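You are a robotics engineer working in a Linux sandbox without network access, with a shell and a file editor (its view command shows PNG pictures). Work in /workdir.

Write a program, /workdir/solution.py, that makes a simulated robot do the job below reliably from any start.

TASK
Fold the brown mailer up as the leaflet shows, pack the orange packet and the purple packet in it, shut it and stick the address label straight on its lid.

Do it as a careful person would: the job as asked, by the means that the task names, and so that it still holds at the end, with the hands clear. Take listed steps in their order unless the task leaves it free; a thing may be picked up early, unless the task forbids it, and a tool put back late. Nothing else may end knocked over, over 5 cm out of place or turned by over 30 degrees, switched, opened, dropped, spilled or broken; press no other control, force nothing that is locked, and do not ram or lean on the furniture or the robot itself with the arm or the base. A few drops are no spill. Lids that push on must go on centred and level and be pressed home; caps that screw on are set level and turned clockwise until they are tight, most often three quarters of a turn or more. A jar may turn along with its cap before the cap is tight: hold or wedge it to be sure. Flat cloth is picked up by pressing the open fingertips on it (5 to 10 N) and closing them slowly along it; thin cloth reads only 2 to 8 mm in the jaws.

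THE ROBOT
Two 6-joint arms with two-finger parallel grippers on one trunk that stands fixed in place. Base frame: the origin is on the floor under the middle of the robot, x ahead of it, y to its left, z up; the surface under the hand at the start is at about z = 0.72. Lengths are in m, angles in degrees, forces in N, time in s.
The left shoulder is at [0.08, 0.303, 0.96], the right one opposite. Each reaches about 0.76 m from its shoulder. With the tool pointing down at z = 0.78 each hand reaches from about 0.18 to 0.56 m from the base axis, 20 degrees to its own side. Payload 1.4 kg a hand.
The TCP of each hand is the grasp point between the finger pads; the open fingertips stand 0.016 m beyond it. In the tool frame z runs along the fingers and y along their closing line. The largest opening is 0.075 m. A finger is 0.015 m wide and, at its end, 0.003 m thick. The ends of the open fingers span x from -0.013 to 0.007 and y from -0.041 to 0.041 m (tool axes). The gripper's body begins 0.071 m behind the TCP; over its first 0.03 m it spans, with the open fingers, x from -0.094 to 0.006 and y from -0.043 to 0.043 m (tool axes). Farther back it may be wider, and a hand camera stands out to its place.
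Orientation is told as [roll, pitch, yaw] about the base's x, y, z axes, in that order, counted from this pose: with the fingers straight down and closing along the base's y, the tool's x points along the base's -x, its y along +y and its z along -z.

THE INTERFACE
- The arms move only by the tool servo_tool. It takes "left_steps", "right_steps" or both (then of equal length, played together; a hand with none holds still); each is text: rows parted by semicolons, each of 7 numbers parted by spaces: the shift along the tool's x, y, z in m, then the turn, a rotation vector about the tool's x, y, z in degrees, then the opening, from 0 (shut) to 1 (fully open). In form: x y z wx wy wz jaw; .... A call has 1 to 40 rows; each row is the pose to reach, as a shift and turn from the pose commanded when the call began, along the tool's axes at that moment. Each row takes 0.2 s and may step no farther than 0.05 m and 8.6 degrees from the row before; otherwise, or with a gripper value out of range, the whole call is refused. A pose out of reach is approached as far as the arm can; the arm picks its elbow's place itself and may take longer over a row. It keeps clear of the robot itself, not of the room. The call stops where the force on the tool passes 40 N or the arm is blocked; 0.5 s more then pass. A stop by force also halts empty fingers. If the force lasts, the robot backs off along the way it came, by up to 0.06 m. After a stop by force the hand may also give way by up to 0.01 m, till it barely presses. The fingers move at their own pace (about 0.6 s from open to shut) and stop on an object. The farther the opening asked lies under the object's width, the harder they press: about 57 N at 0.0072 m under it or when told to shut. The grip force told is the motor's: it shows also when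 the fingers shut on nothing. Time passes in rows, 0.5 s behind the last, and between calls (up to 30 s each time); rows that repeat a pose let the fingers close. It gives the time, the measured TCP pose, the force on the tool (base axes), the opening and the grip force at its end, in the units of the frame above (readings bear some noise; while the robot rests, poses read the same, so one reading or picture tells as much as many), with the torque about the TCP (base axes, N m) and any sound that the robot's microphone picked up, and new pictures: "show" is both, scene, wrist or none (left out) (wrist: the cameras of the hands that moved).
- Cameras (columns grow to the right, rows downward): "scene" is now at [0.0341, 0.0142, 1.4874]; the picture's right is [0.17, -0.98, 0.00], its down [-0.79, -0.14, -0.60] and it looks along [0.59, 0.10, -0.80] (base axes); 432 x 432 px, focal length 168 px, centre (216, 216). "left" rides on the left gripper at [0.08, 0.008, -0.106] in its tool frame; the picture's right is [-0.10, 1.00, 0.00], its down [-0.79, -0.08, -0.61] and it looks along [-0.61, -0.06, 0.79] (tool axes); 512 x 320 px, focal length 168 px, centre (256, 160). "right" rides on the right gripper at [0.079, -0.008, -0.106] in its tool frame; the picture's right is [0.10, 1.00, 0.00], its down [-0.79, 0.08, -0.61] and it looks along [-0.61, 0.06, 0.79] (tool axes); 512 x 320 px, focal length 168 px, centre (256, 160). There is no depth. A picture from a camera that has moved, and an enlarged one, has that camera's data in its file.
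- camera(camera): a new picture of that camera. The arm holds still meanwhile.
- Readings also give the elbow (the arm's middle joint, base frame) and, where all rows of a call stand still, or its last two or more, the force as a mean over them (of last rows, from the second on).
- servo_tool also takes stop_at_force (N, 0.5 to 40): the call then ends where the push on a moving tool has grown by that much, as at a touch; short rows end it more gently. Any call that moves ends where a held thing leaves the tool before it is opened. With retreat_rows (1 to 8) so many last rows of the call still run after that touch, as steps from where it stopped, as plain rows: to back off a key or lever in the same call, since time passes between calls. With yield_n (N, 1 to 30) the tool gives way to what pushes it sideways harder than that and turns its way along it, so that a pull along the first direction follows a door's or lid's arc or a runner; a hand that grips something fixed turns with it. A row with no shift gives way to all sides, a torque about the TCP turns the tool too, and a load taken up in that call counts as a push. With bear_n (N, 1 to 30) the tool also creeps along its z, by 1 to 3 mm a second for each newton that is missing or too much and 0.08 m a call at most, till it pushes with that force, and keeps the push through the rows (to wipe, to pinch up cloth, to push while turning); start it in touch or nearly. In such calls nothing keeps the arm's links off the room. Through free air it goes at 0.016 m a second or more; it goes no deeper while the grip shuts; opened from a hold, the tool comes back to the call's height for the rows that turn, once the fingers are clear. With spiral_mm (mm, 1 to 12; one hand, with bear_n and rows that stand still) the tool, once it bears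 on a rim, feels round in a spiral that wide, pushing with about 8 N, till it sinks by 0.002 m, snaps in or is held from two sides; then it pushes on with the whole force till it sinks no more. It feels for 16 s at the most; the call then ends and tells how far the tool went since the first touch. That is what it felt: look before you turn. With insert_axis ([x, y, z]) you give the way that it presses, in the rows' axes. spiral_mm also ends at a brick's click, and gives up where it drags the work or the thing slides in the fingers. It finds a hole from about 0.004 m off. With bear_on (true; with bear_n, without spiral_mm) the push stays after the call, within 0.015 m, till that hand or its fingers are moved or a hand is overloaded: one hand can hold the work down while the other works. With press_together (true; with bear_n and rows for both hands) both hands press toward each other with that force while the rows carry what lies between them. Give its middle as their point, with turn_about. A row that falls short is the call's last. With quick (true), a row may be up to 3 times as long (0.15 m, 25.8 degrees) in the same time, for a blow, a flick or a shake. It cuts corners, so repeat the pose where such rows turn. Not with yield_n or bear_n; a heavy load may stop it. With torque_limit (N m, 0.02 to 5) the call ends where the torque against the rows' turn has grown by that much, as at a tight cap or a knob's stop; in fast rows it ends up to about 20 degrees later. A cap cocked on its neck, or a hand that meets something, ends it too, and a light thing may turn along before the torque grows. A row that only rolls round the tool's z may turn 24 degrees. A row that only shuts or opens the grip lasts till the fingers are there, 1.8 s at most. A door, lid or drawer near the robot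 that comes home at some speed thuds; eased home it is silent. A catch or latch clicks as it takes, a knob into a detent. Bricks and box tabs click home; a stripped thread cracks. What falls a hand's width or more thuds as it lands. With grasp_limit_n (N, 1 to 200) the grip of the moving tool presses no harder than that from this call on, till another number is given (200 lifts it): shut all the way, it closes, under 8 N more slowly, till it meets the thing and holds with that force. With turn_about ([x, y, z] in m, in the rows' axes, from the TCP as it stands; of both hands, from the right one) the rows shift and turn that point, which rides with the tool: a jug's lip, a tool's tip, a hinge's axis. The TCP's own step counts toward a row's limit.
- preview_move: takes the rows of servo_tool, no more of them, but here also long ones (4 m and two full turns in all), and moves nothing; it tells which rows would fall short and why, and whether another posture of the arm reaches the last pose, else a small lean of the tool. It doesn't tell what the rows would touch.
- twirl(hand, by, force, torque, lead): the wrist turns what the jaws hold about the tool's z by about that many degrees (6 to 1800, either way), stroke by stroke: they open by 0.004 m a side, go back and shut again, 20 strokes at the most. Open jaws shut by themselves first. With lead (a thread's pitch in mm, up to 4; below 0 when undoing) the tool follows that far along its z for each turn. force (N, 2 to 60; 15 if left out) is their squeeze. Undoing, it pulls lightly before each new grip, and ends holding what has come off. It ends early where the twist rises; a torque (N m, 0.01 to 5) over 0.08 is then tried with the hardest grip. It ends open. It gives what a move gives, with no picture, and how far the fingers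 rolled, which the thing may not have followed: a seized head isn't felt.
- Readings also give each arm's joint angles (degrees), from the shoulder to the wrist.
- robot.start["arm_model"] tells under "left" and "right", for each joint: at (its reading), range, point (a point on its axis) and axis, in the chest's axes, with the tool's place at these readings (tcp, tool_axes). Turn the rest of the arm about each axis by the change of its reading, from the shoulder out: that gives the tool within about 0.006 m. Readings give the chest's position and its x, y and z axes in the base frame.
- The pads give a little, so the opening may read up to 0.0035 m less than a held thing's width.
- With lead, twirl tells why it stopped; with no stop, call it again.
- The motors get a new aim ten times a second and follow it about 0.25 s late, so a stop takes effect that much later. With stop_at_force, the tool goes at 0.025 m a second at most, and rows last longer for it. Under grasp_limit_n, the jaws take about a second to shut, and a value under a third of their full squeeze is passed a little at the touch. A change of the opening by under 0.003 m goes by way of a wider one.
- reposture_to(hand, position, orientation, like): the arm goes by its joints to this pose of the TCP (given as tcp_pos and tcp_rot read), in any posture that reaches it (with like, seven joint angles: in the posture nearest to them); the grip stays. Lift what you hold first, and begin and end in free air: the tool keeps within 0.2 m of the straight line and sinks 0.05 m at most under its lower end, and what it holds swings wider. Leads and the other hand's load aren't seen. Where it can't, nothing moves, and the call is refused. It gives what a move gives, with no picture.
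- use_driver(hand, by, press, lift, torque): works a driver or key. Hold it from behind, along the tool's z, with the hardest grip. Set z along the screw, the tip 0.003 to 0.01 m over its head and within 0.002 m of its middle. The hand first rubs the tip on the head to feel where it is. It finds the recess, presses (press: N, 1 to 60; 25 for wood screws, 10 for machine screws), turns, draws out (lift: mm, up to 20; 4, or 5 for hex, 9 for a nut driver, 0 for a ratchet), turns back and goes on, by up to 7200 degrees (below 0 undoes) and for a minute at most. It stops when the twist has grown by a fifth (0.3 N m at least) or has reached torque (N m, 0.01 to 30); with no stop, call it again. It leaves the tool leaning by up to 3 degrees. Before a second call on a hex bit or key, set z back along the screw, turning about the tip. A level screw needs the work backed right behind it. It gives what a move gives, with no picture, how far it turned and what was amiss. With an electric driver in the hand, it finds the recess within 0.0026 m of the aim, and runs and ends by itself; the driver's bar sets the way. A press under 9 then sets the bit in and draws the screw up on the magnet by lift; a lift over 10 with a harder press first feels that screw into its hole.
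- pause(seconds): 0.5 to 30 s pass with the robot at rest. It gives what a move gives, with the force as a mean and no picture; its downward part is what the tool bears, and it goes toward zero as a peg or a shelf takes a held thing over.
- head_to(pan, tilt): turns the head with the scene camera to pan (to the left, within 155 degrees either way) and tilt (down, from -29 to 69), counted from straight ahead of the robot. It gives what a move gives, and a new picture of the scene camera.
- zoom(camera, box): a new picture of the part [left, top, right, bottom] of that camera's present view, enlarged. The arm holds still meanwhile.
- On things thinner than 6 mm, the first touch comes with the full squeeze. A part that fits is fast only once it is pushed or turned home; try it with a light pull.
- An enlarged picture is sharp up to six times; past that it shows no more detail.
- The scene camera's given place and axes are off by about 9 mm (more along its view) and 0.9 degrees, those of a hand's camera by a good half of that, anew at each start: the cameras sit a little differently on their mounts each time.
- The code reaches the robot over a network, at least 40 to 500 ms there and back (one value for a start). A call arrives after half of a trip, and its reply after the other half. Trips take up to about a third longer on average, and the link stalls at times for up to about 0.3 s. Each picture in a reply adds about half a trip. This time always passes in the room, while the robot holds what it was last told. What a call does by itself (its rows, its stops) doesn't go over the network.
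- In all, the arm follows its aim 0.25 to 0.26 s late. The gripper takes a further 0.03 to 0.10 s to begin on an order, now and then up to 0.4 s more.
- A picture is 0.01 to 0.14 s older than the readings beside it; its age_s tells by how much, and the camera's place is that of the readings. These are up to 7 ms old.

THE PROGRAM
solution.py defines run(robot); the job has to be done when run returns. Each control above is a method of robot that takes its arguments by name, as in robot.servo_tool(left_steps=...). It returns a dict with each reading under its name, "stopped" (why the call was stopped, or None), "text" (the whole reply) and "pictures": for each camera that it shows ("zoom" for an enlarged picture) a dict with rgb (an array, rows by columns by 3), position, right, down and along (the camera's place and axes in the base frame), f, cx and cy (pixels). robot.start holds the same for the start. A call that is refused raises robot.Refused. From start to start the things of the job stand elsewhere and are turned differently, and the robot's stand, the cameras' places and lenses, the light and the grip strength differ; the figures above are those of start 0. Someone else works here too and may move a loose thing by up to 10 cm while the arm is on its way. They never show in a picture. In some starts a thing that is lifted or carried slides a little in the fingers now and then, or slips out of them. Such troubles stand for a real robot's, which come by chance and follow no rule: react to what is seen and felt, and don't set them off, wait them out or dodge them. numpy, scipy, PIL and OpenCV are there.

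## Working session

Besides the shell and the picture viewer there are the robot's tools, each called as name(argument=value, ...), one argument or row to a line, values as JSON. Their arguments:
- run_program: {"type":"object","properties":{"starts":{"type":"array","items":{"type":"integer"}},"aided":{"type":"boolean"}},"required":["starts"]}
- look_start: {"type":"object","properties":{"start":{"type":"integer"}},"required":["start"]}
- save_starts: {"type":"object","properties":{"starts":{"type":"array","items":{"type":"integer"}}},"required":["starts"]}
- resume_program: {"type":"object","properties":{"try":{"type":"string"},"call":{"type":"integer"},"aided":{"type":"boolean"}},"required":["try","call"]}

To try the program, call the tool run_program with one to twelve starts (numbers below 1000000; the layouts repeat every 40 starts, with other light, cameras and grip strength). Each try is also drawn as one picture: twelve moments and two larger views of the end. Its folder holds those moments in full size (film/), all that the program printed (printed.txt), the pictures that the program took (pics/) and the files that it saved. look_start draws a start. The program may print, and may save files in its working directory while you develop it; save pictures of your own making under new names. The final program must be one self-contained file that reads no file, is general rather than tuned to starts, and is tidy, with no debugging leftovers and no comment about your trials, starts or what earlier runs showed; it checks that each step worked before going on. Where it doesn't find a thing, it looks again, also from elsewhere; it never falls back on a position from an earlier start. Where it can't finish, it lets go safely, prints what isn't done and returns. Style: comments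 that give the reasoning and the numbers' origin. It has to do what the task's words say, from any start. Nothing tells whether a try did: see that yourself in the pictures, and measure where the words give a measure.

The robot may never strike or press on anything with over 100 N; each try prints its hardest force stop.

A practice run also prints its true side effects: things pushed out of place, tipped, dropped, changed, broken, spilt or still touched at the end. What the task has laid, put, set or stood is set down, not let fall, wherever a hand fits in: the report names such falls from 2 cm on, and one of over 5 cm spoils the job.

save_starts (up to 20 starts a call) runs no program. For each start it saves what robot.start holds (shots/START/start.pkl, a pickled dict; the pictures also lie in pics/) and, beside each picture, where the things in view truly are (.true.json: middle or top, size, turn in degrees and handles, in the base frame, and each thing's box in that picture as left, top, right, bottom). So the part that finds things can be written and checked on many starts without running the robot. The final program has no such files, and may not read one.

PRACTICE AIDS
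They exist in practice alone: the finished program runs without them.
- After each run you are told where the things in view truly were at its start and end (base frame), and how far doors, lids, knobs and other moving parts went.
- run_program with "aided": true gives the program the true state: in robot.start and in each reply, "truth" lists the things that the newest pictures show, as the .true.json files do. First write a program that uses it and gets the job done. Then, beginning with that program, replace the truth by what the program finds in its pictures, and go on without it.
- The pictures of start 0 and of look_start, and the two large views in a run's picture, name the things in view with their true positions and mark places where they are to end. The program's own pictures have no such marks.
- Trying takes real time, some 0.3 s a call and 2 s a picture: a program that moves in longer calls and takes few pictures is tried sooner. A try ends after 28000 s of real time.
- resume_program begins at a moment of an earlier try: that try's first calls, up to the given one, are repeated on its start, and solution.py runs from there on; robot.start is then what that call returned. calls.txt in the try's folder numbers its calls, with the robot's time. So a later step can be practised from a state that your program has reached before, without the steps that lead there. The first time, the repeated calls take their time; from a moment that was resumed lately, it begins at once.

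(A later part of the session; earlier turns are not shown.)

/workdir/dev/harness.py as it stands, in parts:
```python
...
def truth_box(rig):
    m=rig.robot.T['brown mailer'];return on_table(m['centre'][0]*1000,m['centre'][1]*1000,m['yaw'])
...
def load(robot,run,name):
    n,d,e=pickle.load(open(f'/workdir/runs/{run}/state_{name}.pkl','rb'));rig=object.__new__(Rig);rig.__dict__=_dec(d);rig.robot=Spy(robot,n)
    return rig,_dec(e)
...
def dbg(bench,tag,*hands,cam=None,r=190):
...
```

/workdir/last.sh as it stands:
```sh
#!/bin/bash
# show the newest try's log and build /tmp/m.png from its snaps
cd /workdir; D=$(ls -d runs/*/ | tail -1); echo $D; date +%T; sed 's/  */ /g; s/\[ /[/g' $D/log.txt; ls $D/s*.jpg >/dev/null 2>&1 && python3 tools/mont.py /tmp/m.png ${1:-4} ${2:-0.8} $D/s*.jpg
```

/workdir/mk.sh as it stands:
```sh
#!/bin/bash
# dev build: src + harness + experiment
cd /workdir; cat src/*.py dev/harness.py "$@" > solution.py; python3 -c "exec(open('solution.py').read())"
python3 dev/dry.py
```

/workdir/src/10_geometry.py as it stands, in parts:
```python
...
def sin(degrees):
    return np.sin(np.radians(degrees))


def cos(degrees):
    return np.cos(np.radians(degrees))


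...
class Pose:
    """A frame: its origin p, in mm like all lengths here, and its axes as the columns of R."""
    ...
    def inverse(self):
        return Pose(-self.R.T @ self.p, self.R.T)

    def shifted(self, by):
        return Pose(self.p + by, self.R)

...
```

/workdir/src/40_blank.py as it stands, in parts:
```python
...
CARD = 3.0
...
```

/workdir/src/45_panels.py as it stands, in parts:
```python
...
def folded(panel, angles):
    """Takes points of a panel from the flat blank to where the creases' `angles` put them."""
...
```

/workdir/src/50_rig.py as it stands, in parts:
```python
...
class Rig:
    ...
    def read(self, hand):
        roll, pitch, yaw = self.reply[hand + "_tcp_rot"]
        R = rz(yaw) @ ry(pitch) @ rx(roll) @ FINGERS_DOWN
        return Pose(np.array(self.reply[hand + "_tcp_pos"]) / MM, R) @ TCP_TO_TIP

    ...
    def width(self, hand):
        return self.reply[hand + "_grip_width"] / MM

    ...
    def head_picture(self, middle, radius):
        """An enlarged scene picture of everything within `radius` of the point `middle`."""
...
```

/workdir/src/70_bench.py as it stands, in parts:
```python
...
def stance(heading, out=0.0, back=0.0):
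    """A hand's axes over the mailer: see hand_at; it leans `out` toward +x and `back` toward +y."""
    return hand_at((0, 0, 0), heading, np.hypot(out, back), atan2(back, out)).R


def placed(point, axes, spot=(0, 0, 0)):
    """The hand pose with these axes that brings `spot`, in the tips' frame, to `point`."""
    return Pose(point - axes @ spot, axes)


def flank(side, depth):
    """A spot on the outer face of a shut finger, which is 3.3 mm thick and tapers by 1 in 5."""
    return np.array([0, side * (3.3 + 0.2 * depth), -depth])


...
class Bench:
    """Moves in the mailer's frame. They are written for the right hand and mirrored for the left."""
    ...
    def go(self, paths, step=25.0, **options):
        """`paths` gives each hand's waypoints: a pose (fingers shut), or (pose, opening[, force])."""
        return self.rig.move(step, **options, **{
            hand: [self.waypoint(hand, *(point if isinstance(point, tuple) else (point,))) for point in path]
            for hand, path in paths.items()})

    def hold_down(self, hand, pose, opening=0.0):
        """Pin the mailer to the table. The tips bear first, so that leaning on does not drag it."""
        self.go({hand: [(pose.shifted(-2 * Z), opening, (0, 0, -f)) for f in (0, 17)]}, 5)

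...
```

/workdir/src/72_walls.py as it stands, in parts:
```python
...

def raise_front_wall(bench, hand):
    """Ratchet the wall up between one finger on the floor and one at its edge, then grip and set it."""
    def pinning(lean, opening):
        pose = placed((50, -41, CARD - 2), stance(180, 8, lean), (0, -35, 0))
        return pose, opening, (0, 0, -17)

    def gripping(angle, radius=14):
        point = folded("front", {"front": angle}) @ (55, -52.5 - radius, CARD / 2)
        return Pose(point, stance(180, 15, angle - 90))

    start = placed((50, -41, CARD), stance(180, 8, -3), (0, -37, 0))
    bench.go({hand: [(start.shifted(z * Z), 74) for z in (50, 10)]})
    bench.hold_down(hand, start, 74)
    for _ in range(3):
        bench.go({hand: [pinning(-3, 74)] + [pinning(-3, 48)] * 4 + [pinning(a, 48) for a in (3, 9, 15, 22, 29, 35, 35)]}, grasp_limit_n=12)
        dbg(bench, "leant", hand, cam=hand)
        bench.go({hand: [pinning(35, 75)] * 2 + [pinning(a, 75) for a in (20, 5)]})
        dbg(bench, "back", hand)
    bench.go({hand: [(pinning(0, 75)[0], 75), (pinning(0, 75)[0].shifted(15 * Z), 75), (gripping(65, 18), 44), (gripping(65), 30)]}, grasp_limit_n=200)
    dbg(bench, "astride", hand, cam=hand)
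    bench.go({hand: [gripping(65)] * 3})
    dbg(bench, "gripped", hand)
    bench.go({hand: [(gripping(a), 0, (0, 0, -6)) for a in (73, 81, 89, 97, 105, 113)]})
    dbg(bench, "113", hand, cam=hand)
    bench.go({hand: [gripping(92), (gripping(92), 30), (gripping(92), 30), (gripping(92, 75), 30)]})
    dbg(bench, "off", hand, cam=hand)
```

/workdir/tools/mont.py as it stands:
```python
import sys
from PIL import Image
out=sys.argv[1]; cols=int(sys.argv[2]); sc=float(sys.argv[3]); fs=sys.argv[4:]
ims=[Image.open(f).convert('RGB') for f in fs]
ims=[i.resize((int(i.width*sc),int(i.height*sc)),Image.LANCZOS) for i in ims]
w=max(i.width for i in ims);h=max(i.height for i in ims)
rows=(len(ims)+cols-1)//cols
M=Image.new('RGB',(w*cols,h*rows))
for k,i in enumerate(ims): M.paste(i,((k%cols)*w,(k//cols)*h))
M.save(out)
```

```bash
cd /workdir && cat dev/harness.py dev/dry.py dev/design.py dev/handmodel.py dev/e1.py dev/e2.py dev/lib.py; ls tools; cat runs/025_start1/log.txt
```

```text
# development only: logging, state saving and restoring
import pickle,time,os,traceback
np.set_printoptions(precision=1,suppress=True,linewidth=200)
def log(*a):
    with open('log.txt','a') as f: print(*[round(float(x),2) if isinstance(x,(float,np.floating)) else x for x in a],file=f)
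SHORT={'front wall':'F','back wall':'B','lid':'Lid','tuck flap':'Tk'}
for _s in('left','right'):
    for _n,_k in(('front ear','fe'),('back ear','be'),('outer wall','o'),('wall top','t'),('inner wall','i'),('lid wing','w')): SHORT[_s+' '+_n]=_s[0].upper()+_k
class Spy:
    def __init__(s,robot,n=0): s.r=robot;s.start=robot.start;s.Refused=robot.Refused;s.n=n;s.T={};s.eat(robot.start)
    def eat(s,r):
        s.now={t['name']:t for t in r.get('truth') or []};s.T.update(s.now)
    def __getattr__(s,k):
        def f(**kw):
            r=getattr(s.r,k)(**kw);s.n+=1;s.eat(r)
            if k=='servo_tool':
                for l in r['text'].split('\n'):
                    if not l.startswith(('left_','right_','time_s','chest','head pan')) and 'joints allow' not in l and 'stops so far' not in l: log('   !',s.n,l.replace(', approached as far as the arm can','')[:200]);s.bad=s.__dict__.get('bad',0)+('out of reach' in l)+3*('passed its limit' in l);assert s.bad<3
            return r
        return f
def truth_box(rig):
    m=rig.robot.T['brown mailer'];return on_table(m['centre'][0]*1000,m['centre'][1]*1000,m['yaw'])
def angles(rig): return {SHORT[n[13:]]:t['now'] for n,t in rig.robot.now.items() if n[13:] in SHORT}
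def say(rig,tag,box=None,*hands):
    m=rig.robot.T.get('brown mailer');s=f"#{rig.robot.n} t{rig.reply['time_s']:.0f} {tag}"
    if m: s+=f" M{[round(v*1000) for v in m['centre']]} y{m['yaw']:.0f} t{m['tilt']} "+' '.join(f'{k}={v:.0f}' for k,v in sorted(angles(rig).items()) if abs(v)>.5)
    for h in hands:
        B=(box or Pose()).inverse();s+=f" |{h[0]} {B@rig.tip(h).p} e{B.R@(rig.tip(h).p-rig.aim(h).p)} F{(B.R@rig.reply[h+'_wrist_force']).round().astype(int)} w{rig.width(h):.1f}"
    log(s)
NS=[0]
def keep(p,tag):
    NS[0]+=1;im=np.ascontiguousarray((p.rgb if hasattr(p,'rgb') else p)[...,::-1].astype('u1'));cv2.putText(im,tag,(4,16),0,.55,(0,255,255),2);cv2.imwrite(f's{NS[0]:02d}.jpg',im)
def snap(rig,tag,box,cam='scene',r=170):
    p=rig.head_picture(box@(0,20,30),r) if cam=='scene' else rig.hand_picture(cam);keep(p,tag)
    pickle.dump((tag,cam,p.rgb.astype('u1'),p.pose.p,p.pose.R,p.f,p.centre,rig.robot.now,box.p,box.R),open(f's{NS[0]:02d}.pkl','wb'));return p
def _enc(o):
    if isinstance(o,(Pose,Arm,Picture)): return ('@',type(o).__name__,{k:_enc(v) for k,v in o.__dict__.items() if k not in('rgb','smooth','redness')})
    if isinstance(o,dict): return {k:_enc(v) for k,v in o.items()}
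    return o
def _dec(o):
    if isinstance(o,tuple) and len(o)==3 and isinstance(o[0],str) and o[0]=='@':
        x=object.__new__(globals()[o[1]]);x.__dict__=_dec(o[2]);return x
    if isinstance(o,dict): return {k:_dec(v) for k,v in o.items()}
    return o
def save(rig,name,**extra):
    pickle.dump((rig.robot.n,_enc({k:v for k,v in rig.__dict__.items() if k not in('robot',)}),_enc(extra)),open(f'state_{name}.pkl','wb'));log('SAVED',name,'call',rig.robot.n)
def load(robot,run,name):
    n,d,e=pickle.load(open(f'/workdir/runs/{run}/state_{name}.pkl','rb'));rig=object.__new__(Rig);rig.__dict__=_dec(d);rig.robot=Spy(robot,n)
    return rig,_dec(e)
_send=Rig.send
def _send2(s,rows,o):
    for h,p in rows.items():
        r=[joint_room(h,x[0]) for x in p]
        if min(r)<1: log('   ! limit',h,inverse(h,p[int(np.argmin(r))][0]))
    return _send(s,rows,o)
Rig.send=_send2
def run(robot):
    try: main(robot)
    except Exception as e: log('EXC',repr(e),[(f.name,f.line[:60]) for f in traceback.extract_tb(e.__traceback__)[1:5]])
def dbg(bench,tag,*hands,cam=None,r=190):
    rig=bench.rig
    if cam:
        for c in cam.split(): snap(rig,tag,bench.box,c,r)
    s=f"#{rig.robot.n} t{rig.reply['time_s']:.0f} {tag}";m=rig.robot.now.get('brown mailer')
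    if m:
        d=bench.box.inverse()@truth_box(rig);d=rig.__dict__.setdefault('d0',d).inverse()@d;s+=f" d[{d.p[0]:.0f} {d.p[1]:.0f} {d.yaw:.0f}]"+(f" tilt{m['tilt']}" if m['tilt'] else '')
    A=angles(rig);s+=' '+' '.join(f'{k}={v:.0f}' for k,v in sorted(A.items()) if abs(v-LASTA.get(k,0))>1);LASTA.update({k:v for k,v in A.items() if abs(v-LASTA.get(k,0))>1})
    I=lambda v:str(np.rint(v).astype(int))
    for h in hands:
        f=np.array((-SIDE[h],1,1));R=bench.box.R.T
        s+=f" |{h[0]} {bench.tip(h).p} e{I(f*(R@(rig.tip(h).p-rig.aim(h).p)))} F{I(f*(R@rig.reply[h+'_wrist_force']))}"+(f" w{rig.width(h):.1f}" if rig.width(h)>.5 else '')
    log(s)
LASTA={}
DRY=False
# ideal dry run of solution.py: reports hand-hand gaps, joint room, keep-out
import os,sys;os.chdir('/tmp')
exec(compile(open('/workdir/solution.py').read(),'/workdir/solution.py','exec'));exec(open('/workdir/dev/handmodel.py').read())
def where(): return [f'{f.name}:{f.line[:70]}' for f in traceback.extract_stack() if f.filename.endswith('solution.py') and f.name not in('move','go','send')][-1]
def _dsend(s,rows,o):
    w={}
    for i in range(len(next(iter(rows.values())))):
        for h,p in rows.items(): s.arms[h].command=s.arms[h].as_read(p[i][0]);s.arms[h].opening=p[i][1]
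        parts={h:arm_parts(h,s.aim(h),round(s.arms[h].opening)) for h in HANDS};g=gap(*parts.values())
        if g[0]<12: w['hands']=min(w.get('hands',(99,)),(round(g[0]),*g[1:],i))
        for h in rows:
            q=inverse(h,rows[h][i][0]);m=np.minimum(q-JOINT_LOW,JOINT_HIGH-q);a=np.vstack(list(parts[h].values()))
            if m.min()<5: w[h]=min(w.get(h,(99,)),(round(m.min()),'joint',int(m.argmin()),i))
            b=np.linalg.norm(np.maximum(0,np.c_[a[:,0]-166,abs(a[:,2]-802)-53]),axis=1).min()
            if b<8: w['bar']=(h,i)
            if min(parts[h][k][:,2].min() for k in parts[h] if k!='finger')<725: w['table']=(h,i)
    if w: print(w,where())
Rig.send=_dsend;Rig.read=lambda s,h:s.arms[h].command;Rig.width=lambda s,h:s.arms[h].opening
pushing=lambda h,t,f:t;dbg=snap=say=log=save=keep=lambda *a,**k:None
_fe=Bench.feel_edge;Bench.feel_edge=lambda *a,**k:0*_fe(*a,**k)
class FR:
    start={};Refused=Exception
    def __getattr__(s,k): return lambda **kw:{}
DRY=True
try: main(FR());print('dry done')
except Exception as e: print('dry stop',repr(e),traceback.extract_tb(e.__traceback__)[-1].line)
exec(open('/workdir/dev/lib.py').read());exec(open('/workdir/dev/handmodel.py').read())
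def _r(x0,x1,y0,y1): return [(x0,y0),(x1,y0),(x1,y1),(x0,y1)]
EAR=[(80,55.7),(127.8,59),(127.8,90),(102,103.7),(80,105.2)]
POLY={'floor':_r(-83,83,-52.5,52.5),'front':_r(-80,80,-107.2,-52.5),'back':_r(-80,80,52.5,107.2),'lid':_r(-72,72,107.2,209.2),
 'tuck':[(-67,209.2),(67,209.2),(67,236),(61,251),(45,257.7),(-45,257.7),(-61,251),(-67,236)],'back ear':EAR,'front ear':[(x,-y) for x,y in EAR],
 'wing':[(72,110),(85,114),(98,124),(111,138),(117.5,153),(117.5,186),(72,202.5)],'outer':_r(83.2,138.2,-54,54),'top':_r(138.2,145.1,-50,50),'inner':[(145.1,-50),(197.7,-47),(200.7,-37),(200.7,37),(197.7,47),(145.1,50)]}
SDF={}
for k,P in POLY.items():
    m=np.ones((1400,1400),'u1');cv2.fillPoly(m,[np.rint(np.array(P)*2+700).astype('i4')],0);SDF[k]=cv2.distanceTransform(m,cv2.DIST_L2,5)/2
MID=('floor','front','back','lid','tuck')
def split(A):
    """keys may be prefixed 'L ' or 'R '"""
    return {s:{**{k:v for k,v in A.items() if k[1]!=' '},**{k[2:]:v for k,v in A.items() if k[:2]==s+' '}} for s in 'LR'}
def card_gap(pts,A,skip=()):
    out=(999,'');S=split(A)
    for k in POLY:
        for s in('R' if k in MID else 'LR'):
            n=k if k in MID else s+' '+k
            if n in skip or k in skip: continue
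            q=folded(k,S[s]).inverse()@(pts*((-1,1,1) if s=='L' else 1));ij=np.clip(np.rint(q[:,:2]*2+700).astype(int),0,1399)
            out=min(out,(np.hypot(SDF[k][ij[:,1],ij[:,0]],q[:,2]-1.5).min()-1.5,n))
    return out
BOXES=[on_table(x,y,-90) for x,y in((380,0),(335,50),(335,-50),(415,60),(415,-60))]
def check(P,A,boxes=BOXES,tip=14,skip=()):
    """P: hand->(pose in mailer frame, opening). Worst margins."""
    r={}
    def upd(k,v):
        v=v if isinstance(v,tuple) else (v,)
        r[k]=min(r.get(k,(999,)),v)
    for i,B in enumerate(boxes):
        parts={h:arm_parts(h,B@T,op) for h,(T,op) in P.items()}
        for h,(T,op) in P.items():
            q=inverse(h,B@T);m=np.minimum(q-JOINT_LOW,JOINT_HIGH-q);upd('q'+h[0],(m.min(),int(m.argmin()),i))
            a=np.vstack(list(parts[h].values()));upd('bar',np.linalg.norm(np.maximum(0,np.c_[a[:,0]-166,abs(a[:,2]-802)-53]),axis=1).min())
            if i==0:
                a=B.inverse()@a;a=a[(T.inverse()@a)[:,2]<-tip];upd('card'+h[0],card_gap(a,A,skip));upd('table',a[:,2].min())
        if len(P)==2 and i in(0,1): upd('hands',gap(*parts.values()))
    return r
def show(tag,r): print(tag,' '.join(f"{k}={v[0]:.0f}{'/'+','.join(map(str,v[1:])) if len(v)>1 else ''}" for k,v in r.items()))
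def draw(P,A,tag='',B=BOXES[0],views=((0,90),(0,0),(90,0))):
    ims=[];S=split(A)
    for az,el in views:
        V=(rz(az)@rx(90-el)).T;im=np.full((330,400,3),255,'u1');f=lambda p:np.rint((p-(0,20,110 if el<80 else 0))@V.T[:,:2]*(.9,-.9)+(200,190)).astype('i4')
        for k in POLY:
            for s in('R' if k in MID else 'LR'):
                cv2.polylines(im,[f((folded(k,S[s])@np.c_[POLY[k],np.full(len(POLY[k]),1.5)])*((-1,1,1) if s=='L' else 1))],True,(0,90,160),1)
        for h,(T,op) in P.items():
            for k,a in arm_parts(h,B@T,op).items():
                u=f(B.inverse()@a);u=u[(u>=0).all(1)&(u<(400,330)).all(1)];im[u[:,1],u[:,0]]=(255,0,0) if h=='left' else(0,0,220)
        cv2.putText(im,tag,(3,14),0,.5,(0,0,0),1);ims.append(im)
    return np.hstack(ims)
def worst(rs,W=dict(hands=.7,bar=1,table=3)):
    v=np.array([x[0]*W.get(k,1) for r in rs for k,x in r.items()]);return -3*np.log(np.exp(-np.clip(v,-200,200)/3).sum())
def opt(fn,x0,sig,lo=None,hi=None,n=14,it=14,seed=0):
    """fn(x)->list of check results"""
    g=np.random.default_rng(seed);m=np.array(x0,float);s=np.array(sig,float);best=(worst(fn(m)),m)
    for _ in range(it):
        c=m+s*g.standard_normal((n,len(m)));c=np.clip(c,lo,hi) if lo is not None else c
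        v=np.array([worst(fn(x)) for x in c]);o=np.argsort(-v)
        if v[o[0]]>best[0]: best=(v[o[0]],c[o[0]])
        e=np.vstack([c[o[:n//4]],best[1]]);s=.6*s+.4*np.sqrt(((e-m)**2).mean(0));m=e.mean(0)
    print('best',round(best[0],1),best[1].round());[show('  ',r) for r in fn(best[1])];return best[1]
def H(p,hd,lx,ly): return hand_at(p,hd,np.hypot(lx,ly),atan2(ly,lx))
# offline: point clouds of the hand for clearance checks
from scipy.spatial import cKDTree
def _box(lo,hi,s=11):
    g=np.stack(np.meshgrid(*[np.linspace(a,b,max(2,int((b-a)/s)+1)) for a,b in zip(lo,hi)]),-1).reshape(-1,3)
    return g[((g==lo)|(g==hi)).any(1)]
def _cyl(a,b,r):
    a=np.array(a,float);b=np.array(b,float);d=unit(b-a);u=unit(np.cross(d,(.3,.5,.81)));v=np.cross(d,u)
    return np.array([a+(b-a)*t+r*(u*cos(k)+v*sin(k)) for t in np.linspace(0,1,int(np.linalg.norm(b-a)/16)+2) for k in range(0,360,30)]+[a,b])
import functools
@functools.cache
def finger_pts(op):
    P=[]
    for z in np.linspace(0,-80,21):
        x1=np.interp(-z,[0,80],[6,8]);x0=np.interp(-z,[0,42,66,80],[-6,-50,-92,-92]);y0=op/2-z*.05;y1=op/2+np.interp(-z,[0,26,60,80],[3.3,8.6,25,30])
        for x in np.linspace(x0,x1,int((x1-x0)/12)+2):
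            for y in(y0,y1,-y0,-y1):P.append((x,y,z))
    return np.array(P)
BODY=np.vstack([_box((-94,-43,-100),(6,43,-83)),_cyl((-44,0,-100),(-44,0,-205),30),_box((-94,-15,-122),(-70,15,-100))])
CAM=np.vstack([_box((74,-18,-148),(102,18,-120)),_cyl((-14,0,-137),(80,0,-137),5)])
def arm_parts(h,T,op=0):
    q=inverse(h,T);b=arm_base(h);R=rz(q[0]);e=b+R@(20*X+ry(q[1])@(0,0,264));Rf=R@ry(q[1]+q[2]);w=e+Rf@(245,0,60);Rw=R@ry(q[1]+q[2]+q[3])
    return dict(finger=T@finger_pts(op),body=T@BODY,cam=T@CAM,fore=_cyl(e+Rf@(40,0,55),w,32),w4=Pose(w,Rw)@_cyl((0,-35,0),(0,35,0),30),w5=Pose(w,Rw)@_cyl((74,0,30),(74,0,88),30))
def gap(A,B):
    a,b=np.vstack(list(A.values())),np.vstack(list(B.values()));d,j=cKDTree(a).query(b,distance_upper_bound=70);i=d.argmin()
    if not np.isfinite(d[i]): return (70,)
    nm=lambda P,i:list(P)[np.searchsorted(np.cumsum([len(v) for v in P.values()]),i,'right')]
    return d[i],nm(A,j[i]),nm(B,i)
def main(robot):
    rig,e=load(robot,'006_start1','cal');bench=Bench(rig,e['B']);dbg(bench,'')
    raise_front_wall(bench,'right')
    save(rig,'front',B=bench.box)
def prev(rig,**kw):
    st={}
    for h,P in kw.items():
        sh=rig.arms[h].command.inverse()@P@TCP_TO_TIP.inverse()
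        st[h+'_steps']=' '.join('%.5f'%v for v in [*(sh.p+TCP_TO_TIP.p)*MM,*turn_vector(sh.R),0])
    return rig.robot.preview_move(**st)
def main(robot):
    rig,e=load(robot,'006_start1','cal');B=e['B'];rng=np.random.default_rng(0);D=[];S=[]
    def some(n,lo,hi,tag):
        while n:
            P=B@hand_at(rng.uniform(lo,hi),rng.uniform(30,240),rng.uniform(0,65 if tag==0 else 40),rng.uniform(200,420))
            if joint_room('right',P)<4: continue
            n-=1;r=prev(rig,right=P);D.append((tag,P.p,P.R,r['text'],rig.read('left').p,rig.read('left').R))
    rig.move(40,right=(B@hand_at((170,0,120),135,20,315),0))
    some(150,(-100,-170,0),(200,0,120),0)
    h=lambda x,y,z:B@hand_at((x-40,y,z),45,20,225)
    rig.move(40,left=[(h(0,0,60),0),h(0,0,12)])
    some(200,(-40,-70,0),(100,70,60),1)
    for p in[(0,0,-5),(0,0,-15),(10,0,-15),(20,0,-15),(0,0,-15),(-20,0,-15),(0,20,-15),(0,-20,-15),(-20,20,-15),(20,-20,-15),(20,20,-15),(-20,-20,-15),(0,0,-10)]:
        rig.move(5,rest=3,left=h(*p));S.append((inverse('left',rig.arms['left'].command),inverse('left',rig.read('left')),rig.reply['left_wrist_force'],rig.reply['left_ft_torque']));say(rig,str(p),B,'left')
    pickle.dump((D,S),open('d.pkl','wb'))
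    rig.move(left=h(0,0,60));rig.park('right')
    rig.move(left=hand_at((400,30,900),0,75,90))
    p=rig.head_picture(np.array((400,110,920.)),130);keep(p,'side')
    T=rig.tip('left');im=p.from_above(p.rgb,T@Pose(R=np.c_[Z,X,Y]),np.arange(-220,20,.4),np.arange(-120,120,.4));keep(im,'rect')
import glob,pickle,json,sys,time
for _f in sorted(glob.glob('/workdir/src/*.py')): exec(compile(open(_f).read(),_f,'exec'))
np.set_printoptions(precision=1,suppress=True,linewidth=170)
mont.py
#25 t42  d[0 0 0] 
#29 t58 leant d[0 -3 0] F=15 |r [ 52.2 -70.3  14.4] e[  8 -28  24] F[ 2 -7 15] w48.2
#30 t60 back d[0 -3 0]  |r [ 52.6 -88.3   4.6] e[ 0 -8 12] F[-2 -4 28] w73.7
   ! 31 stopped in row 3 (right hand): the force on the tool passed its limit at 40 N (the readings are from after the stop); the commanded pose is now the measured one
EXC AssertionError() [('main', "raise_front_wall(bench,'right')"), ('raise_front_wall', 'bench.go({hand: [pinning(-3, 74)] + [pinning(-3, 48)] * 4 + '), ('go', 'return self.rig.move(step, **options, **{'), ('move', 'stopped = self.send({hand: path[first:first + 40] for hand, ')]
```

```bash
cd /workdir && python3 - <<'E'
import re
s=open('src/72_walls.py').read()
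i=s.index('def raise_front_wall')
s=s[:i]+'''def raise_front_wall(bench, hand):
    """Ratchet the wall up between one finger on the floor and one at its edge, then grip and set it."""
    def pinning(lean, span, opening, behind=11.5):
        pose = placed((50, behind - 52.5, CARD - 2), stance(180, 8, lean), (0, -span / 2, 0))
        return pose, opening, (0, 0, -17)

    def gripping(angle, radius=14):
        point = folded("front", {"front": angle}) @ (55, -52.5 - radius, CARD / 2)
        return Pose(point, stance(180, 15, angle - 90))

    start = pinning(-3, 74, 74)[0].shifted(2 * Z)
    bench.go({hand: [(start.shifted(z * Z), 74) for z in (50, 10)]})
    bench.hold_down(hand, start, 74)
    for _ in range(3):
        dbg(bench, "pinned", hand)
        bench.go({hand: [pinning(-3, 66, 0)]}, rest=3, grasp_limit_n=12)
        dbg(bench, "shut", hand)
        span = bench.rig.width(hand) + 6
        for a in (10, 22, 35):
            bench.go({hand: [pinning(a, span, 0)]}, 5)
            dbg(bench, f"lean{a}", hand, cam=hand if a == 35 else None)
        bench.go({hand: [pinning(35, 75, 75)] * 2 + [pinning(a, 75, 75) for a in (20, 5, -3)]})
    dbg(bench, "end", hand, cam=hand)
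'''
open('src/72_walls.py','w').write(s)
E
./mk.sh dev/e1.py
```

```text
{'right': (3, 'joint', 3, 2)} raise_front_wall:bench.go({hand: [pinning(a, span, 0)]}, 5)
{'right': (3, 'joint', 3, 2)} raise_front_wall:bench.go({hand: [pinning(a, span, 0)]}, 5)
{'right': (3, 'joint', 3, 2)} raise_front_wall:bench.go({hand: [pinning(a, span, 0)]}, 5)
dry done
```

resume_program(
  try="006_start1",
  call=25,
  aided=true,
)

```text
start 1: the program ran to its end; ended at 82 s after 21 calls; force stops 0; side effects: ord mailer is still touched; ord mailer front is still touched; picture: runs/026_start1/film.png
truly, at the start (base frame, m): brown mailer middle [0.414, -0.024, 0.721], turned -91.0 degrees; orange packet middle [0.505, 0.259, 0.728], turned 54.0 degrees; brown mailer inside top [0.418, -0.024, 0.723], turned -91.0 degrees; purple packet middle [0.601, 0.2, 0.728], turned 85.0 degrees; address label middle [0.459, -0.368, 0.795], turned -84.0 degrees; brown mailer right front ear middle [0.333, -0.125, 0.721], turned to -0.0 degrees (shut 90.0, open 0.0); pin cap middle [0.38, 0.535, 0.738], turned -47.0 degrees; brown mailer right wall top middle [0.412, -0.166, 0.721], turned to 0.0 degrees (shut 90.0, open 0.0); brown mailer right outer wall middle [0.412, -0.135, 0.721], turned to -0.0 degrees (shut 90.0, open 0.0); brown mailer right inner wall middle [0.411, -0.196, 0.721], turned to 0.0 degrees (shut 90.0, open 0.0); brown mailer front wall middle [0.334, -0.023, 0.721], turned to 0.0 degrees (shut 90.0, open 0.0); wooden hub middle [0.39, 0.615, 0.746], turned -118.0 degrees; axle cap middle [0.445, 0.534, 0.742], turned 81.0 degrees; brown mailer right back ear middle [0.491, -0.128, 0.721], turned to 0.0 degrees (shut 90.0, open 0.0);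 bobbin cradle middle [0.465, 0.58, 0.73], turned -90.0 degrees; brown mailer back wall middle [0.494, -0.025, 0.721], turned to -0.0 degrees (shut 90.0, open 0.0)
truly, at the end (base frame, m): brown mailer middle [0.412, -0.024, 0.724], turned -91.0 degrees; orange packet middle [0.505, 0.259, 0.728], turned 54.0 degrees; brown mailer inside top [0.416, -0.024, 0.725], turned -91.0 degrees; purple packet middle [0.601, 0.2, 0.728], turned 85.0 degrees; brown mailer right front ear middle [0.333, -0.125, 0.727], turned to 0.0 degrees (shut 90.0, open 0.0); brown mailer front wall middle [0.333, -0.023, 0.727], turned to 15.1 degrees (shut 90.0, open 0.0); brown mailer right outer wall middle [0.411, -0.135, 0.724], turned to 1.1 degrees (shut 90.0, open 0.0); brown mailer right wall top middle [0.41, -0.166, 0.725], turned to -0.0 degrees (shut 90.0, open 0.0); brown mailer right inner wall middle [0.41, -0.196, 0.725], turned to -0.0 degrees (shut 90.0, open 0.0); brown mailer left front ear middle [0.336, 0.08, 0.727], turned to -0.0 degrees (shut 90.0, open 0.0); brown mailer right back ear middle [0.489, -0.128, 0.727], turned to 0.0 degrees (shut 90.0, open 0.0); brown mailer back wall middle [0.492, -0.025, 0.727], turned to -0.1 degrees (shut 90.0, open 0.0); brown mailer left outer wall middle [0.414, 0.087, 0.724], turned to 0.3 degrees (shut 90.0, open 0.0); brown mailer left wall top middle [0.414, 0.118, 0.724], turned to -0.0 degrees (shut 90.0, open 0.0); brown mailer left back ear middle [0.492, 0.078, 0.727], turned to 0.1 degrees (shut 90.0, open 0.0); brown mailer left inner wall middle [0.415, 0.148, 0.724], turned to -0.0 degrees (shut 90.0, open 0.0)
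truly, parts that move: brown mailer right front ear turns from 90 (shut) to 0 (open) degrees: -0 at the start, -0 to -0 on the way, 0 at the end; brown mailer right wall top turns from 90 (shut) to 0 (open) degrees: 0 at the start, 0 to 0 on the way, -0 at the end; brown mailer right outer wall turns from 90 (shut) to 0 (open) degrees: -0 at the start, -0 to 1.1 on the way, 1.1 at the end; brown mailer right inner wall turns from 90 (shut) to 0 (open) degrees: 0 at the start, 0 to 0 on the way, -0 at the end; brown mailer front wall turns from 90 (shut) to 0 (open) degrees: 0 at the start, 0 to 50.6 on the way, 15.1 at the end; brown mailer right back ear turns from 90 (shut) to 0 (open) degrees: 0 at the start, 0 to 0 on the way, 0 at the end; brown mailer back wall turns from 90 (shut) to 0 (open) degrees: -0 at the start, -0.1 to -0 on the way, -0.1 at the end; brown mailer left inner wall turns from 90 (shut) to 0 (open) degrees: 0 at the start, 0 to 0 on the way, -0 at the end
```

```bash
cd /workdir && ./last.sh 2 1
```

```text
runs/026_start1/
16:41:43
#25 t42 d[0 0 0] 
#27 t48 pinned d[0 0 0] |r [52.4 -81.6 -2. ] e[-4 9 10] F[-1 3 28] w74.6
#28 t50 shut d[0 -3 0] |r [53.4 -82.3 -2.8] e[-3 5 9] F[-2 -4 29] w64.1
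#29 t52 lean10 d[0 -3 0] F=15 |r [52. -78.7 5.3] e[1 -5 11] F[-2 -5 22] w63.3
#30 t54 lean22 d[0 -3 0] F=29 |r [51.8 -75.9 11.4] e[5 -18 16] F[-1 -2 19] w61.2
#32 t56 lean35 d[0 -3 0] F=9 |r [50.8 -62.2 7.8] e[7 -19 17] F[-2 5 11] w23.0
#33 t60 pinned d[0 -4 0] |r [52.6 -93.5 -2. ] e[-4 -2 10] F[-2 -8 30] w74.1
#34 t62 shut d[0 -3 0] |r [52.6 -85.1 -1.9] e[-4 2 10] F[-3 -6 28] w55.2
#35 t64 lean10 d[0 -3 0] F=24 |r [51.6 -81.8 5.5] e[1 -12 12] F[-3 -5 21] w54.7
#36 t66 lean22 d[0 -2 0] F=35 |r [51.4 -80.1 11. ] e[5 -26 17] F[-1 -7 18] w50.6
#38 t68 lean35 d[0 -2 0] F=48 |r [51.5 -76.1 16.3] e[8 -37 28] F[2 -9 15] w50.7
#39 t71 pinned d[0 -2 0] tilt2 F=14 |r [53.4 -95.7 -2.2] e[-3 -4 10] F[-2 -7 30] w73.9
#40 t73 shut d[0 -2 0] tilt2 |r [53.4 -85.9 -2.3] e[-3 1 10] F[-4 -6 29] w51.3
#41 t74 lean10 d[0 -2 0] F=25 |r [51.9 -81.7 5.5] e[1 -14 12] F[-2 -5 23] w51.4
#42 t77 lean22 d[0 -2 0] F=38 |r [51.9 -79. 11.2] e[5 -27 19] F[0 -5 19] w50.1
#44 t78 lean35 d[0 -2 0] F=51 |r [51.9 -75. 16.1] e[8 -37 29] F[0 -8 15] w50.0
#46 t81 end d[0 -2 0] tilt3 F=15 Ro=1 |r [54.3 -95.7 -2.6] e[-2 -4 9] F[-2 -7 30] w74.3
SAVED front call 46
```

View /tmp/m.png

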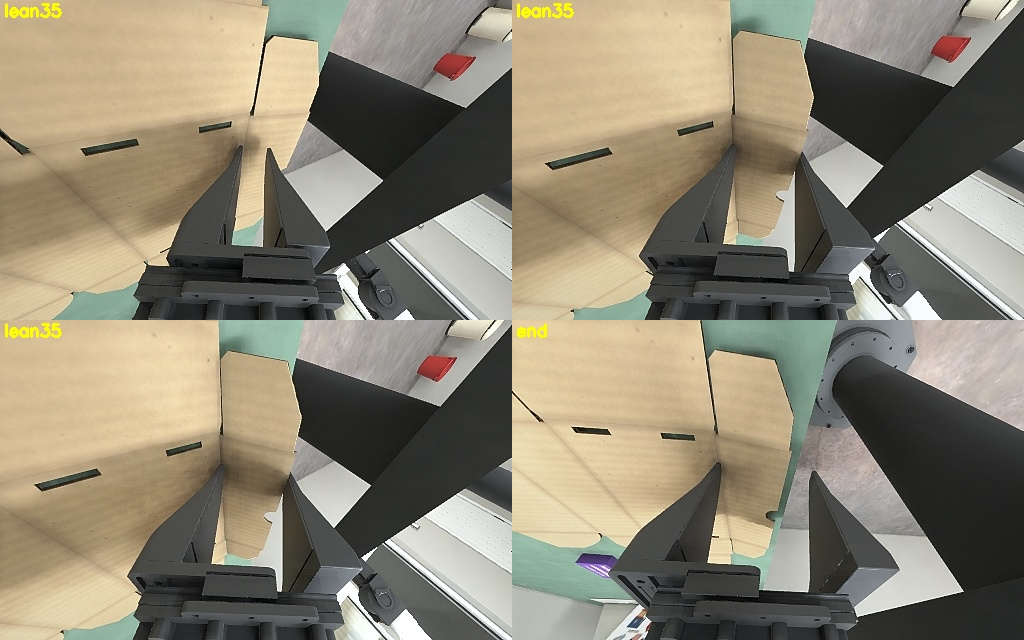

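```bash
cd /workdir && python3 - <<'E'
import re
s=open('src/72_walls.py').read()
i=s.index('def raise_front_wall')
s=s[:i]+'''def raise_front_wall(bench, hand):
    """Ratchet the wall up between one finger on the floor and one at its edge, then grip and set it."""
    def pinning(behind, lean, span):
        return placed((50, behind - 52.5, CARD), stance(180, 8, lean), (0, -span / 2, 0))

    def gripping(angle, radius=14):
        point = folded("front", {"front": angle}) @ (55, -52.5 - radius, CARD / 2)
        return Pose(point, stance(180, 15, angle - 90))

    press = (0, 0, -14)
    for behind, first, last, lean in ((12, 67, 64, 27), (14, 68, 60, 35), (24, 70, 52, 35)):
        start = pinning(behind, -3, 74)
        bench.go({hand: [(start.shifted(z * Z), 74) for z in (25, 8)]})
        bench.go({hand: [(start.shifted(-2 * Z), 74), (start.shifted(-2 * Z), 74, press)]}, 5)
        bench.go({hand: [(pinning(behind, -3, first), last - 16, press)]}, rest=3, grasp_limit_n=14)
        dbg(bench, "shut", hand)
        bench.go({hand: [(pinning(behind, a, np.interp(a, (-3, lean), (first, last))), last - 16, press)
                         for a in np.linspace(-3, lean, 7)[1:]]})
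        dbg(bench, "leant", hand)
        end = pinning(behind, lean - 15, last + 4)
        bench.go({hand: [(end, last - 16, press), (end, 75), (end, 75), (pinning(behind, lean - 20, 74).shifted(10 * Z), 75)]})
        dbg(bench, "off", hand)
    bench.go({hand: [(gripping(65, 25), 50), (gripping(65), 30)]}, grasp_limit_n=200)
    dbg(bench, "astride", hand, cam=hand)
    bench.go({hand: [gripping(65)] * 3})
    dbg(bench, "gripped", hand)
    bench.go({hand: [(gripping(a), 0, (0, 0, -6)) for a in (73, 81, 89, 97, 105, 113)]})
    dbg(bench, "113", hand, cam=hand)
    bench.go({hand: [gripping(92), (gripping(92), 30), (gripping(92), 30), (gripping(92, 75), 30)]})
    dbg(bench, "off", hand, cam=hand)
'''
open('src/72_walls.py','w').write(s)
E
./mk.sh dev/e1.py
```

```text
{'right': (4, 'joint', 3, 5)} raise_front_wall:bench.go({hand: [(pinning(behind, a, np.interp(a, (-3, lean), (first, 
dry done
```

resume_program(
  try="006_start1",
  call=25,
  aided=true,
)

```text
start 1: the program ran to its end; ended at 89 s after 22 calls; force stops 0; side effects: none; picture: runs/027_start1/film.png
truly, at the start (base frame, m): brown mailer middle [0.414, -0.024, 0.721], turned -91.0 degrees; orange packet middle [0.505, 0.259, 0.728], turned 54.0 degrees; brown mailer inside top [0.418, -0.024, 0.723], turned -91.0 degrees; purple packet middle [0.601, 0.2, 0.728], turned 85.0 degrees; address label middle [0.459, -0.368, 0.795], turned -84.0 degrees; brown mailer right front ear middle [0.333, -0.125, 0.721], turned to -0.0 degrees (shut 90.0, open 0.0); pin cap middle [0.38, 0.535, 0.738], turned -47.0 degrees; brown mailer right wall top middle [0.412, -0.166, 0.721], turned to 0.0 degrees (shut 90.0, open 0.0); brown mailer right outer wall middle [0.412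, -0.135, 0.721], turned to -0.0 degrees (shut 90.0, open 0.0); brown mailer right inner wall middle [0.411, -0.196, 0.721], turned to 0.0 degrees (shut 90.0, open 0.0); brown mailer front wall middle [0.334, -0.023, 0.721], turned to 0.0 degrees (shut 90.0, open 0.0); wooden hub middle [0.39, 0.615, 0.746], turned -118.0 degrees; axle cap middle [0.445, 0.534, 0.742], turned 81.0 degrees; brown mailer right back ear middle [0.491, -0.128, 0.721], turned to 0.0 degrees (shut 90.0, open 0.0); bobbin cradle middle [0.465, 0.58, 0.73], turned -90.0 degrees; brown mailer back wall middle [0.494, -0.025, 0.721], turned to -0.0 degrees (shut 90.0, open 0.0)
truly, at the end (base frame, m): brown mailer middle [0.443, -0.022, 0.722], turned -89.0 degrees; orange packet middle [0.505, 0.259, 0.728], turned 54.0 degrees; brown mailer inside top [0.447, -0.022, 0.723], turned -89.0 degrees; purple packet middle [0.601, 0.2, 0.728], turned 85.0 degrees; brown mailer right front ear middle [0.376, -0.126, 0.742], turned to 0.0 degrees (shut 90.0, open 0.0); brown mailer front wall middle [0.374, -0.023, 0.743], turned to 51.2 degrees (shut 90.0, open 0.0); brown mailer right outer wall middle [0.446, -0.133, 0.722], turned to 0.3 degrees (shut 90.0, open 0.0); brown mailer right wall top middle [0.446, -0.163, 0.722], turned to -0.0 degrees (shut 90.0, open 0.0); brown mailer right inner wall middle [0.447, -0.194, 0.722], turned to -0.0 degrees (shut 90.0, open 0.0); brown mailer left front ear middle [0.372, 0.08, 0.742], turned to -0.0 degrees (shut 90.0, open 0.0); brown mailer right back ear middle [0.524, -0.123, 0.722], turned to 0.3 degrees (shut 90.0, open 0.0); brown mailer back wall middle [0.523, -0.02, 0.722], turned to -0.1 degrees (shut 90.0, open 0.0); brown mailer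 left outer wall middle [0.441, 0.089, 0.722], turned to 0.2 degrees (shut 90.0, open 0.0); brown mailer left wall top middle [0.44, 0.12, 0.722], turned to 0.0 degrees (shut 90.0, open 0.0); brown mailer left back ear middle [0.52, 0.083, 0.722], turned to 0.2 degrees (shut 90.0, open 0.0); brown mailer right lid wing middle [0.604, -0.11, 0.722], turned to 0.2 degrees (shut 90.0, open 0.0)
truly, parts that move: brown mailer right front ear turns from 90 (shut) to 0 (open) degrees: -0 at the start, -0 to -0 on the way, 0 at the end; brown mailer right wall top turns from 90 (shut) to 0 (open) degrees: 0 at the start, 0 to 0 on the way, -0 at the end; brown mailer right outer wall turns from 90 (shut) to 0 (open) degrees: -0 at the start, -0 to 0.4 on the way, 0.3 at the end; brown mailer right inner wall turns from 90 (shut) to 0 (open) degrees: 0 at the start, 0 to 0 on the way, -0 at the end; brown mailer front wall turns from 90 (shut) to 0 (open) degrees: 0 at the start, 0 to 105.2 on the way, 51.2 at the end; brown mailer right back ear turns from 90 (shut) to 0 (open) degrees: 0 at the start, 0 to 0.3 on the way, 0.3 at the end; brown mailer back wall turns from 90 (shut) to 0 (open) degrees: -0 at the start, -0.1 to -0 on the way, -0.1 at the end; brown mailer left inner wall turns from 90 (shut) to 0 (open) degrees: 0 at the start, 0 to 0 on the way, 0 at the end
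```

```bash
cd /workdir && ./last.sh 3 .7
```

```text
runs/027_start1/
16:43:12
#25 t42 d[0 0 0] 
#28 t50 shut d[0 -3 0] |r [51.7 -80.5 -0.7] e[-3 4 7] F[1 -5 19] w63.4
#29 t52 leant d[0 -2 0] F=7 |r [52.2 -72.5 12.8] e[6 -20 14] F[2 -8 12] w49.8
#30 t54 off d[0 -1 0] |r [50.1 -77.4 16.8] e[0 0 -1] F[-3 5 -2] w74.5
#33 t59 shut d[0 -3 0] |r [51.6 -78.6 -0.7] e[-3 5 7] F[-1 -1 18] w65.0
#34 t62 leant d[-0 5 1] F=39 |r [52. -69.6 17.2] e[7 -29 23] F[3 -10 12] w49.5
#35 t64 off d[-0 8 1] F=18 |r [51.1 -75.8 22. ] e[0 -2 -1] F[-3 5 -3] w74.5
#38 t69 shut d[-0 5 1] |r [51.7 -69.8 -1.3] e[-3 5 7] F[0 -4 22] w61.5
#39 t71 leant d[-0 13 2] F=56 |r [52.3 -57.9 16.3] e[7 -30 25] F[-4 3 12] w49.5
#40 t73 off d[-0 16 2] F=27 |r [50.8 -65.4 22.1] e[0 -1 0] F[-3 6 -3] w75.2
#42 t75 astride d[-0 22 3] |r [54.8 -59.2 15. ] e[0 -1 1] F[1 -3 3] w30.0
#43 t82 gripped d[4 38 -5] F=48 |r [48.7 -46. 24.3] e[-6 12 10] F[0 -1 6] w7.0
#45 t85 113 d[-3 29 2] F=105 |r [51. -24. 22.2] e[-4 18 15] F[3 5 30] w2.6
#47 t88 off d[-3 29 2] F=51 |r [56.7 -50.9 73.5] e[2 -1 -3] F[-1 1 -4] w29.6
SAVED front call 47
```

View /tmp/m.png

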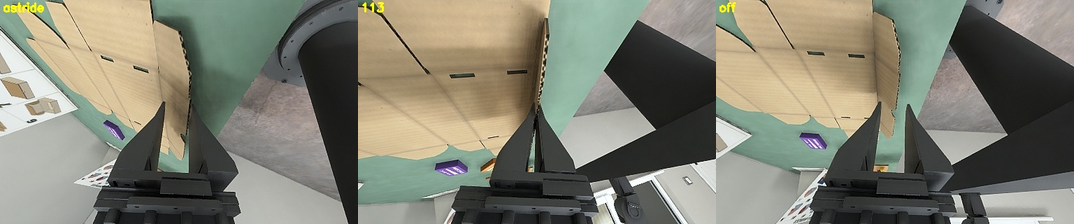

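```bash
cd /workdir && cat >> dev/harness.py <<'E'
def relocate(bench):
    rig=bench.rig;rig.head_picture(bench.box.p,200);bench.box=truth_box(rig)@rig.d0.inverse()
E
sed -i 's/dbg=snap=say=log=save=keep=/dbg=snap=say=log=save=keep=relocate=/' dev/dry.py
cat > dev/e1.py <<'E'
def main(robot):
    rig,e=load(robot,'027_start1','front');bench=Bench(rig,e['B']);relocate(bench);dbg(bench,'')
    held=Pose((60,10,CARD),stance(180,40,-15))
    bench.go({'right':[(Pose((70,-110,80),stance(180,15,-15)),0)]})
    bench.go({'left':[held.shifted(60*Z),held.shifted(10*Z)]});bench.hold_down('left',held)
    def P(a):
        w=folded('front',{'front':a})
        if a<=90: return placed(w@(55,-107,0),stance(180,15,-15),flank(1,18))
        return placed(w@(55,-92,0),stance(180,15,0),flank(1,0))
    off=P(45).shifted(-12*Y)
    bench.go({'right':[off]})
    for top,wait in((90,0),(90,10),(90,25),(110,0),(110,10),(130,0),(130,10),(150,0),(170,0)):
        path=[P(a) for a in range(50,top+1,10)]
        bench.go({'right':path[:-1]+[(path[-1],0,(0,4,0))]},15)
        if wait: rig.reply=rig.robot.pause(seconds=wait)
        dbg(bench,f'{top} {wait}','right')
        bench.go({'right':path[::-1]+[off]},15);dbg(bench,'  off')
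    rig.reply=rig.robot.pause(seconds=20);dbg(bench,'later',cam='right')
E
./mk.sh dev/e1.py
```

```text
dry done
```

resume_program(
  try="027_start1",
  call=47,
  aided=true,
)

```text
start 1: the program ran to its end; ended at 235 s after 29 calls; force stops 0; side effects: ord mailer is still touched; picture: runs/028_start1/film.png
truly, at the start (base frame, m): brown mailer middle [0.414, -0.024, 0.721], turned -91.0 degrees; orange packet middle [0.505, 0.259, 0.728], turned 54.0 degrees; brown mailer inside top [0.418, -0.024, 0.723], turned -91.0 degrees; purple packet middle [0.601, 0.2, 0.728], turned 85.0 degrees; address label middle [0.459, -0.368, 0.795], turned -84.0 degrees; brown mailer right front ear middle [0.333, -0.125, 0.721], turned to -0.0 degrees (shut 90.0, open 0.0); pin cap middle [0.38, 0.535, 0.738], turned -47.0 degrees; brown mailer right wall top middle [0.412, -0.166, 0.721], turned to 0.0 degrees (shut 90.0, open 0.0); brown mailer right outer wall middle [0.412, -0.135, 0.721], turned to -0.0 degrees (shut 90.0, open 0.0); brown mailer right inner wall middle [0.411, -0.196, 0.721], turned to 0.0 degrees (shut 90.0, open 0.0); brown mailer front wall middle [0.334, -0.023, 0.721], turned to 0.0 degrees (shut 90.0, open 0.0); wooden hub middle [0.39, 0.615, 0.746], turned -118.0 degrees; axle cap middle [0.445, 0.534, 0.742], turned 81.0 degrees; brown mailer right back ear middle [0.491, -0.128, 0.721], turned to 0.0 degrees (shut 90.0, open 0.0); bobbin cradle middle [0.465, 0.58, 0.73], turned -90.0 degrees; brown mailer back wall middle [0.494, -0.025, 0.721], turned to -0.0 degrees (shut 90.0, open 0.0)
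truly, at the end (base frame, m): brown mailer middle [0.459, -0.027, 0.721], turned -81.0 degrees; orange packet middle [0.505, 0.259, 0.728], turned 54.0 degrees; brown mailer inside top [0.463, -0.027, 0.723], turned -81.0 degrees; purple packet middle [0.601, 0.2, 0.728], turned 85.0 degrees; brown mailer left outer wall middle [0.441, 0.082, 0.722], turned to 0.1 degrees (shut 90.0, open 0.0); brown mailer front wall middle [0.399, -0.037, 0.747], turned to 72.3 degrees (shut 90.0, open 0.0); brown mailer left wall top middle [0.436, 0.113, 0.722], turned to -0.0 degrees (shut 90.0, open 0.0); brown mailer left front ear middle [0.382, 0.065, 0.746], turned to -0.9 degrees (shut 90.0, open 0.0); brown mailer left back ear middle [0.52, 0.087, 0.722], turned to 0.2 degrees (shut 90.0, open 0.0); brown mailer right front ear middle [0.416, -0.138, 0.746], turned to -0.1 degrees (shut 90.0, open 0.0); brown mailer left inner wall middle [0.431, 0.143, 0.722], turned to 0.0 degrees (shut 90.0, open 0.0); brown mailer back wall middle [0.538, -0.014, 0.722], turned to 0.0 degrees (shut 90.0, open 0.0); brown mailer right outer wall middle [0.477, -0.137, 0.722], turned to 0.1 degrees (shut 90.0, open 0.0); brown mailer left lid wing middle [0.601, 0.089, 0.722], turned to 0.0 degrees (shut 90.0, open 0.0); brown mailer right wall top middle [0.482, -0.167, 0.722], turned to -0.0 degrees (shut 90.0, open 0.0); brown mailer lid middle [0.615, -0.002, 0.722], turned to -0.0 degrees (shut 90.0, open 0.0)
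truly, parts that move: brown mailer right front ear turns from 90 (shut) to 0 (open) degrees: -0 at the start, -0.1 to -0 on the way, -0.1 at the end; brown mailer right wall top turns from 90 (shut) to 0 (open) degrees: 0 at the start, 0 to 0 on the way, -0 at the end; brown mailer right outer wall turns from 90 (shut) to 0 (open) degrees: -0 at the start, -0 to 0.4 on the way, 0.1 at the end; brown mailer right inner wall turns from 90 (shut) to 0 (open) degrees: 0 at the start, 0 to 0 on the way, -0 at the end; brown mailer front wall turns from 90 (shut) to 0 (open) degrees: 0 at the start, 0 to 133.7 on the way, 72.3 at the end; brown mailer right back ear turns from 90 (shut) to 0 (open) degrees: 0 at the start, 0 to 0.4 on the way, 0.4 at the end; brown mailer back wall turns from 90 (shut) to 0 (open) degrees: -0 at the start, -0.1 to -0 on the way, 0 at the end; brown mailer left inner wall turns from 90 (shut) to 0 (open) degrees: 0 at the start, 0 to 0 on the way, 0 at the end
```

```bash
cd /workdir && ./last.sh 3 .7
```

```text
runs/028_start1/
16:49:39
#48 t88 d[-0 0 0] F=51
#53 t103 90 0 d[2 6 3] F=99 |r [52.1 -39.3 43.6] e[6 -14 -5] F[3 -7 0]
#54 t105 off d[2 6 3] F=54
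#56 t118 90 10 d[3 9 4] F=96 |r [50.1 -37.7 43.3] e[4 -13 -5] F[2 -4 -1]
#57 t121 off d[3 9 4] F=54
#59 t149 90 25 d[4 11 5] F=93 |r [50.4 -36.9 45.2] e[4 -12 -4] F[1 -2 0]
#60 t151 off d[4 11 5] F=54
#61 t154 110 0 d[4 12 6] F=100 |r [50.2 -31. 42.5] e[-1 -14 -1] F[-3 1 0]
#62 t157 off d[4 12 6] F=55
#64 t170 110 10 d[5 13 6] F=100 |r [49.7 -29.7 42.6] e[-1 -13 -1] F[1 -5 2]
#65 t174 off d[5 13 6] F=56
#66 t177 130 0 d[5 14 7] F=111 |r [51. -21.4 36.7] e[0 -17 0] F[2 -9 2]
#67 t180 off d[5 14 7] F=59
#69 t194 130 10 d[5 14 7] F=111 |r [50.9 -20.8 35.9] e[0 -16 -1] F[1 -5 3]
#70 t198 off d[5 14 7] F=65
#71 t201 150 0 d[5 15 8] F=123 |r [53.1 -16.5 26.4] e[2 -21 0] F[-2 -2 4]
#72 t205 off d[5 15 8] F=68
#73 t209 170 0 d[5 15 8] F=134 Lfe=-4 |r [55.5 -17.9 14.3] e[4 -28 0] F[3 -12 8]
#74 t213 off d[5 16 8] F=72 Lfe=-1
#76 t234 later d[5 16 8] 
```

```bash
cd /workdir
cat > dev/e1.py <<'E'
def main(robot):
    rig,e=load(robot,'027_start1','front');bench=Bench(rig,e['B']);relocate(bench);dbg(bench,'')
    held=Pose((50,35,CARD),stance(180,40,-5))
    bench.go({'right':[(Pose((70,-110,80),stance(180,15,-15)),0)]})
    bench.go({'left':[held.shifted(60*Z),held.shifted(10*Z)]});bench.hold_down('left',held)
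    def P(a):
        w=folded('front',{'front':a})
        if a<=90: return placed(w@(45,-107,0),stance(180,25,-15),flank(1,14))
        return placed(w@(45,-97,0),stance(180,25,0),flank(1,0))
    for top,wait in((150,0),(150,5),(150,20),(165,0),(165,5),(165,20),(180,0),(180,20)):
        relocate(bench)
        A=list(range(50,top+1,5))
        bench.go({'right':[P(45).shifted(-12*Y)]+[(P(a),0,5*np.array((0,sin(a),cos(a)))) for a in A]},15,rest=2)
        if wait: rig.reply=rig.robot.pause(seconds=wait)
        dbg(bench,f'{top} {wait}','right')
        bench.go({'right':[P(a) for a in A[::-1]]+[P(45).shifted(-12*Y)]},15);dbg(bench,'  off')
    rig.reply=rig.robot.pause(seconds=30);dbg(bench,'later',cam='right')
E
./mk.sh dev/e1.py
```

```text
dry done
```

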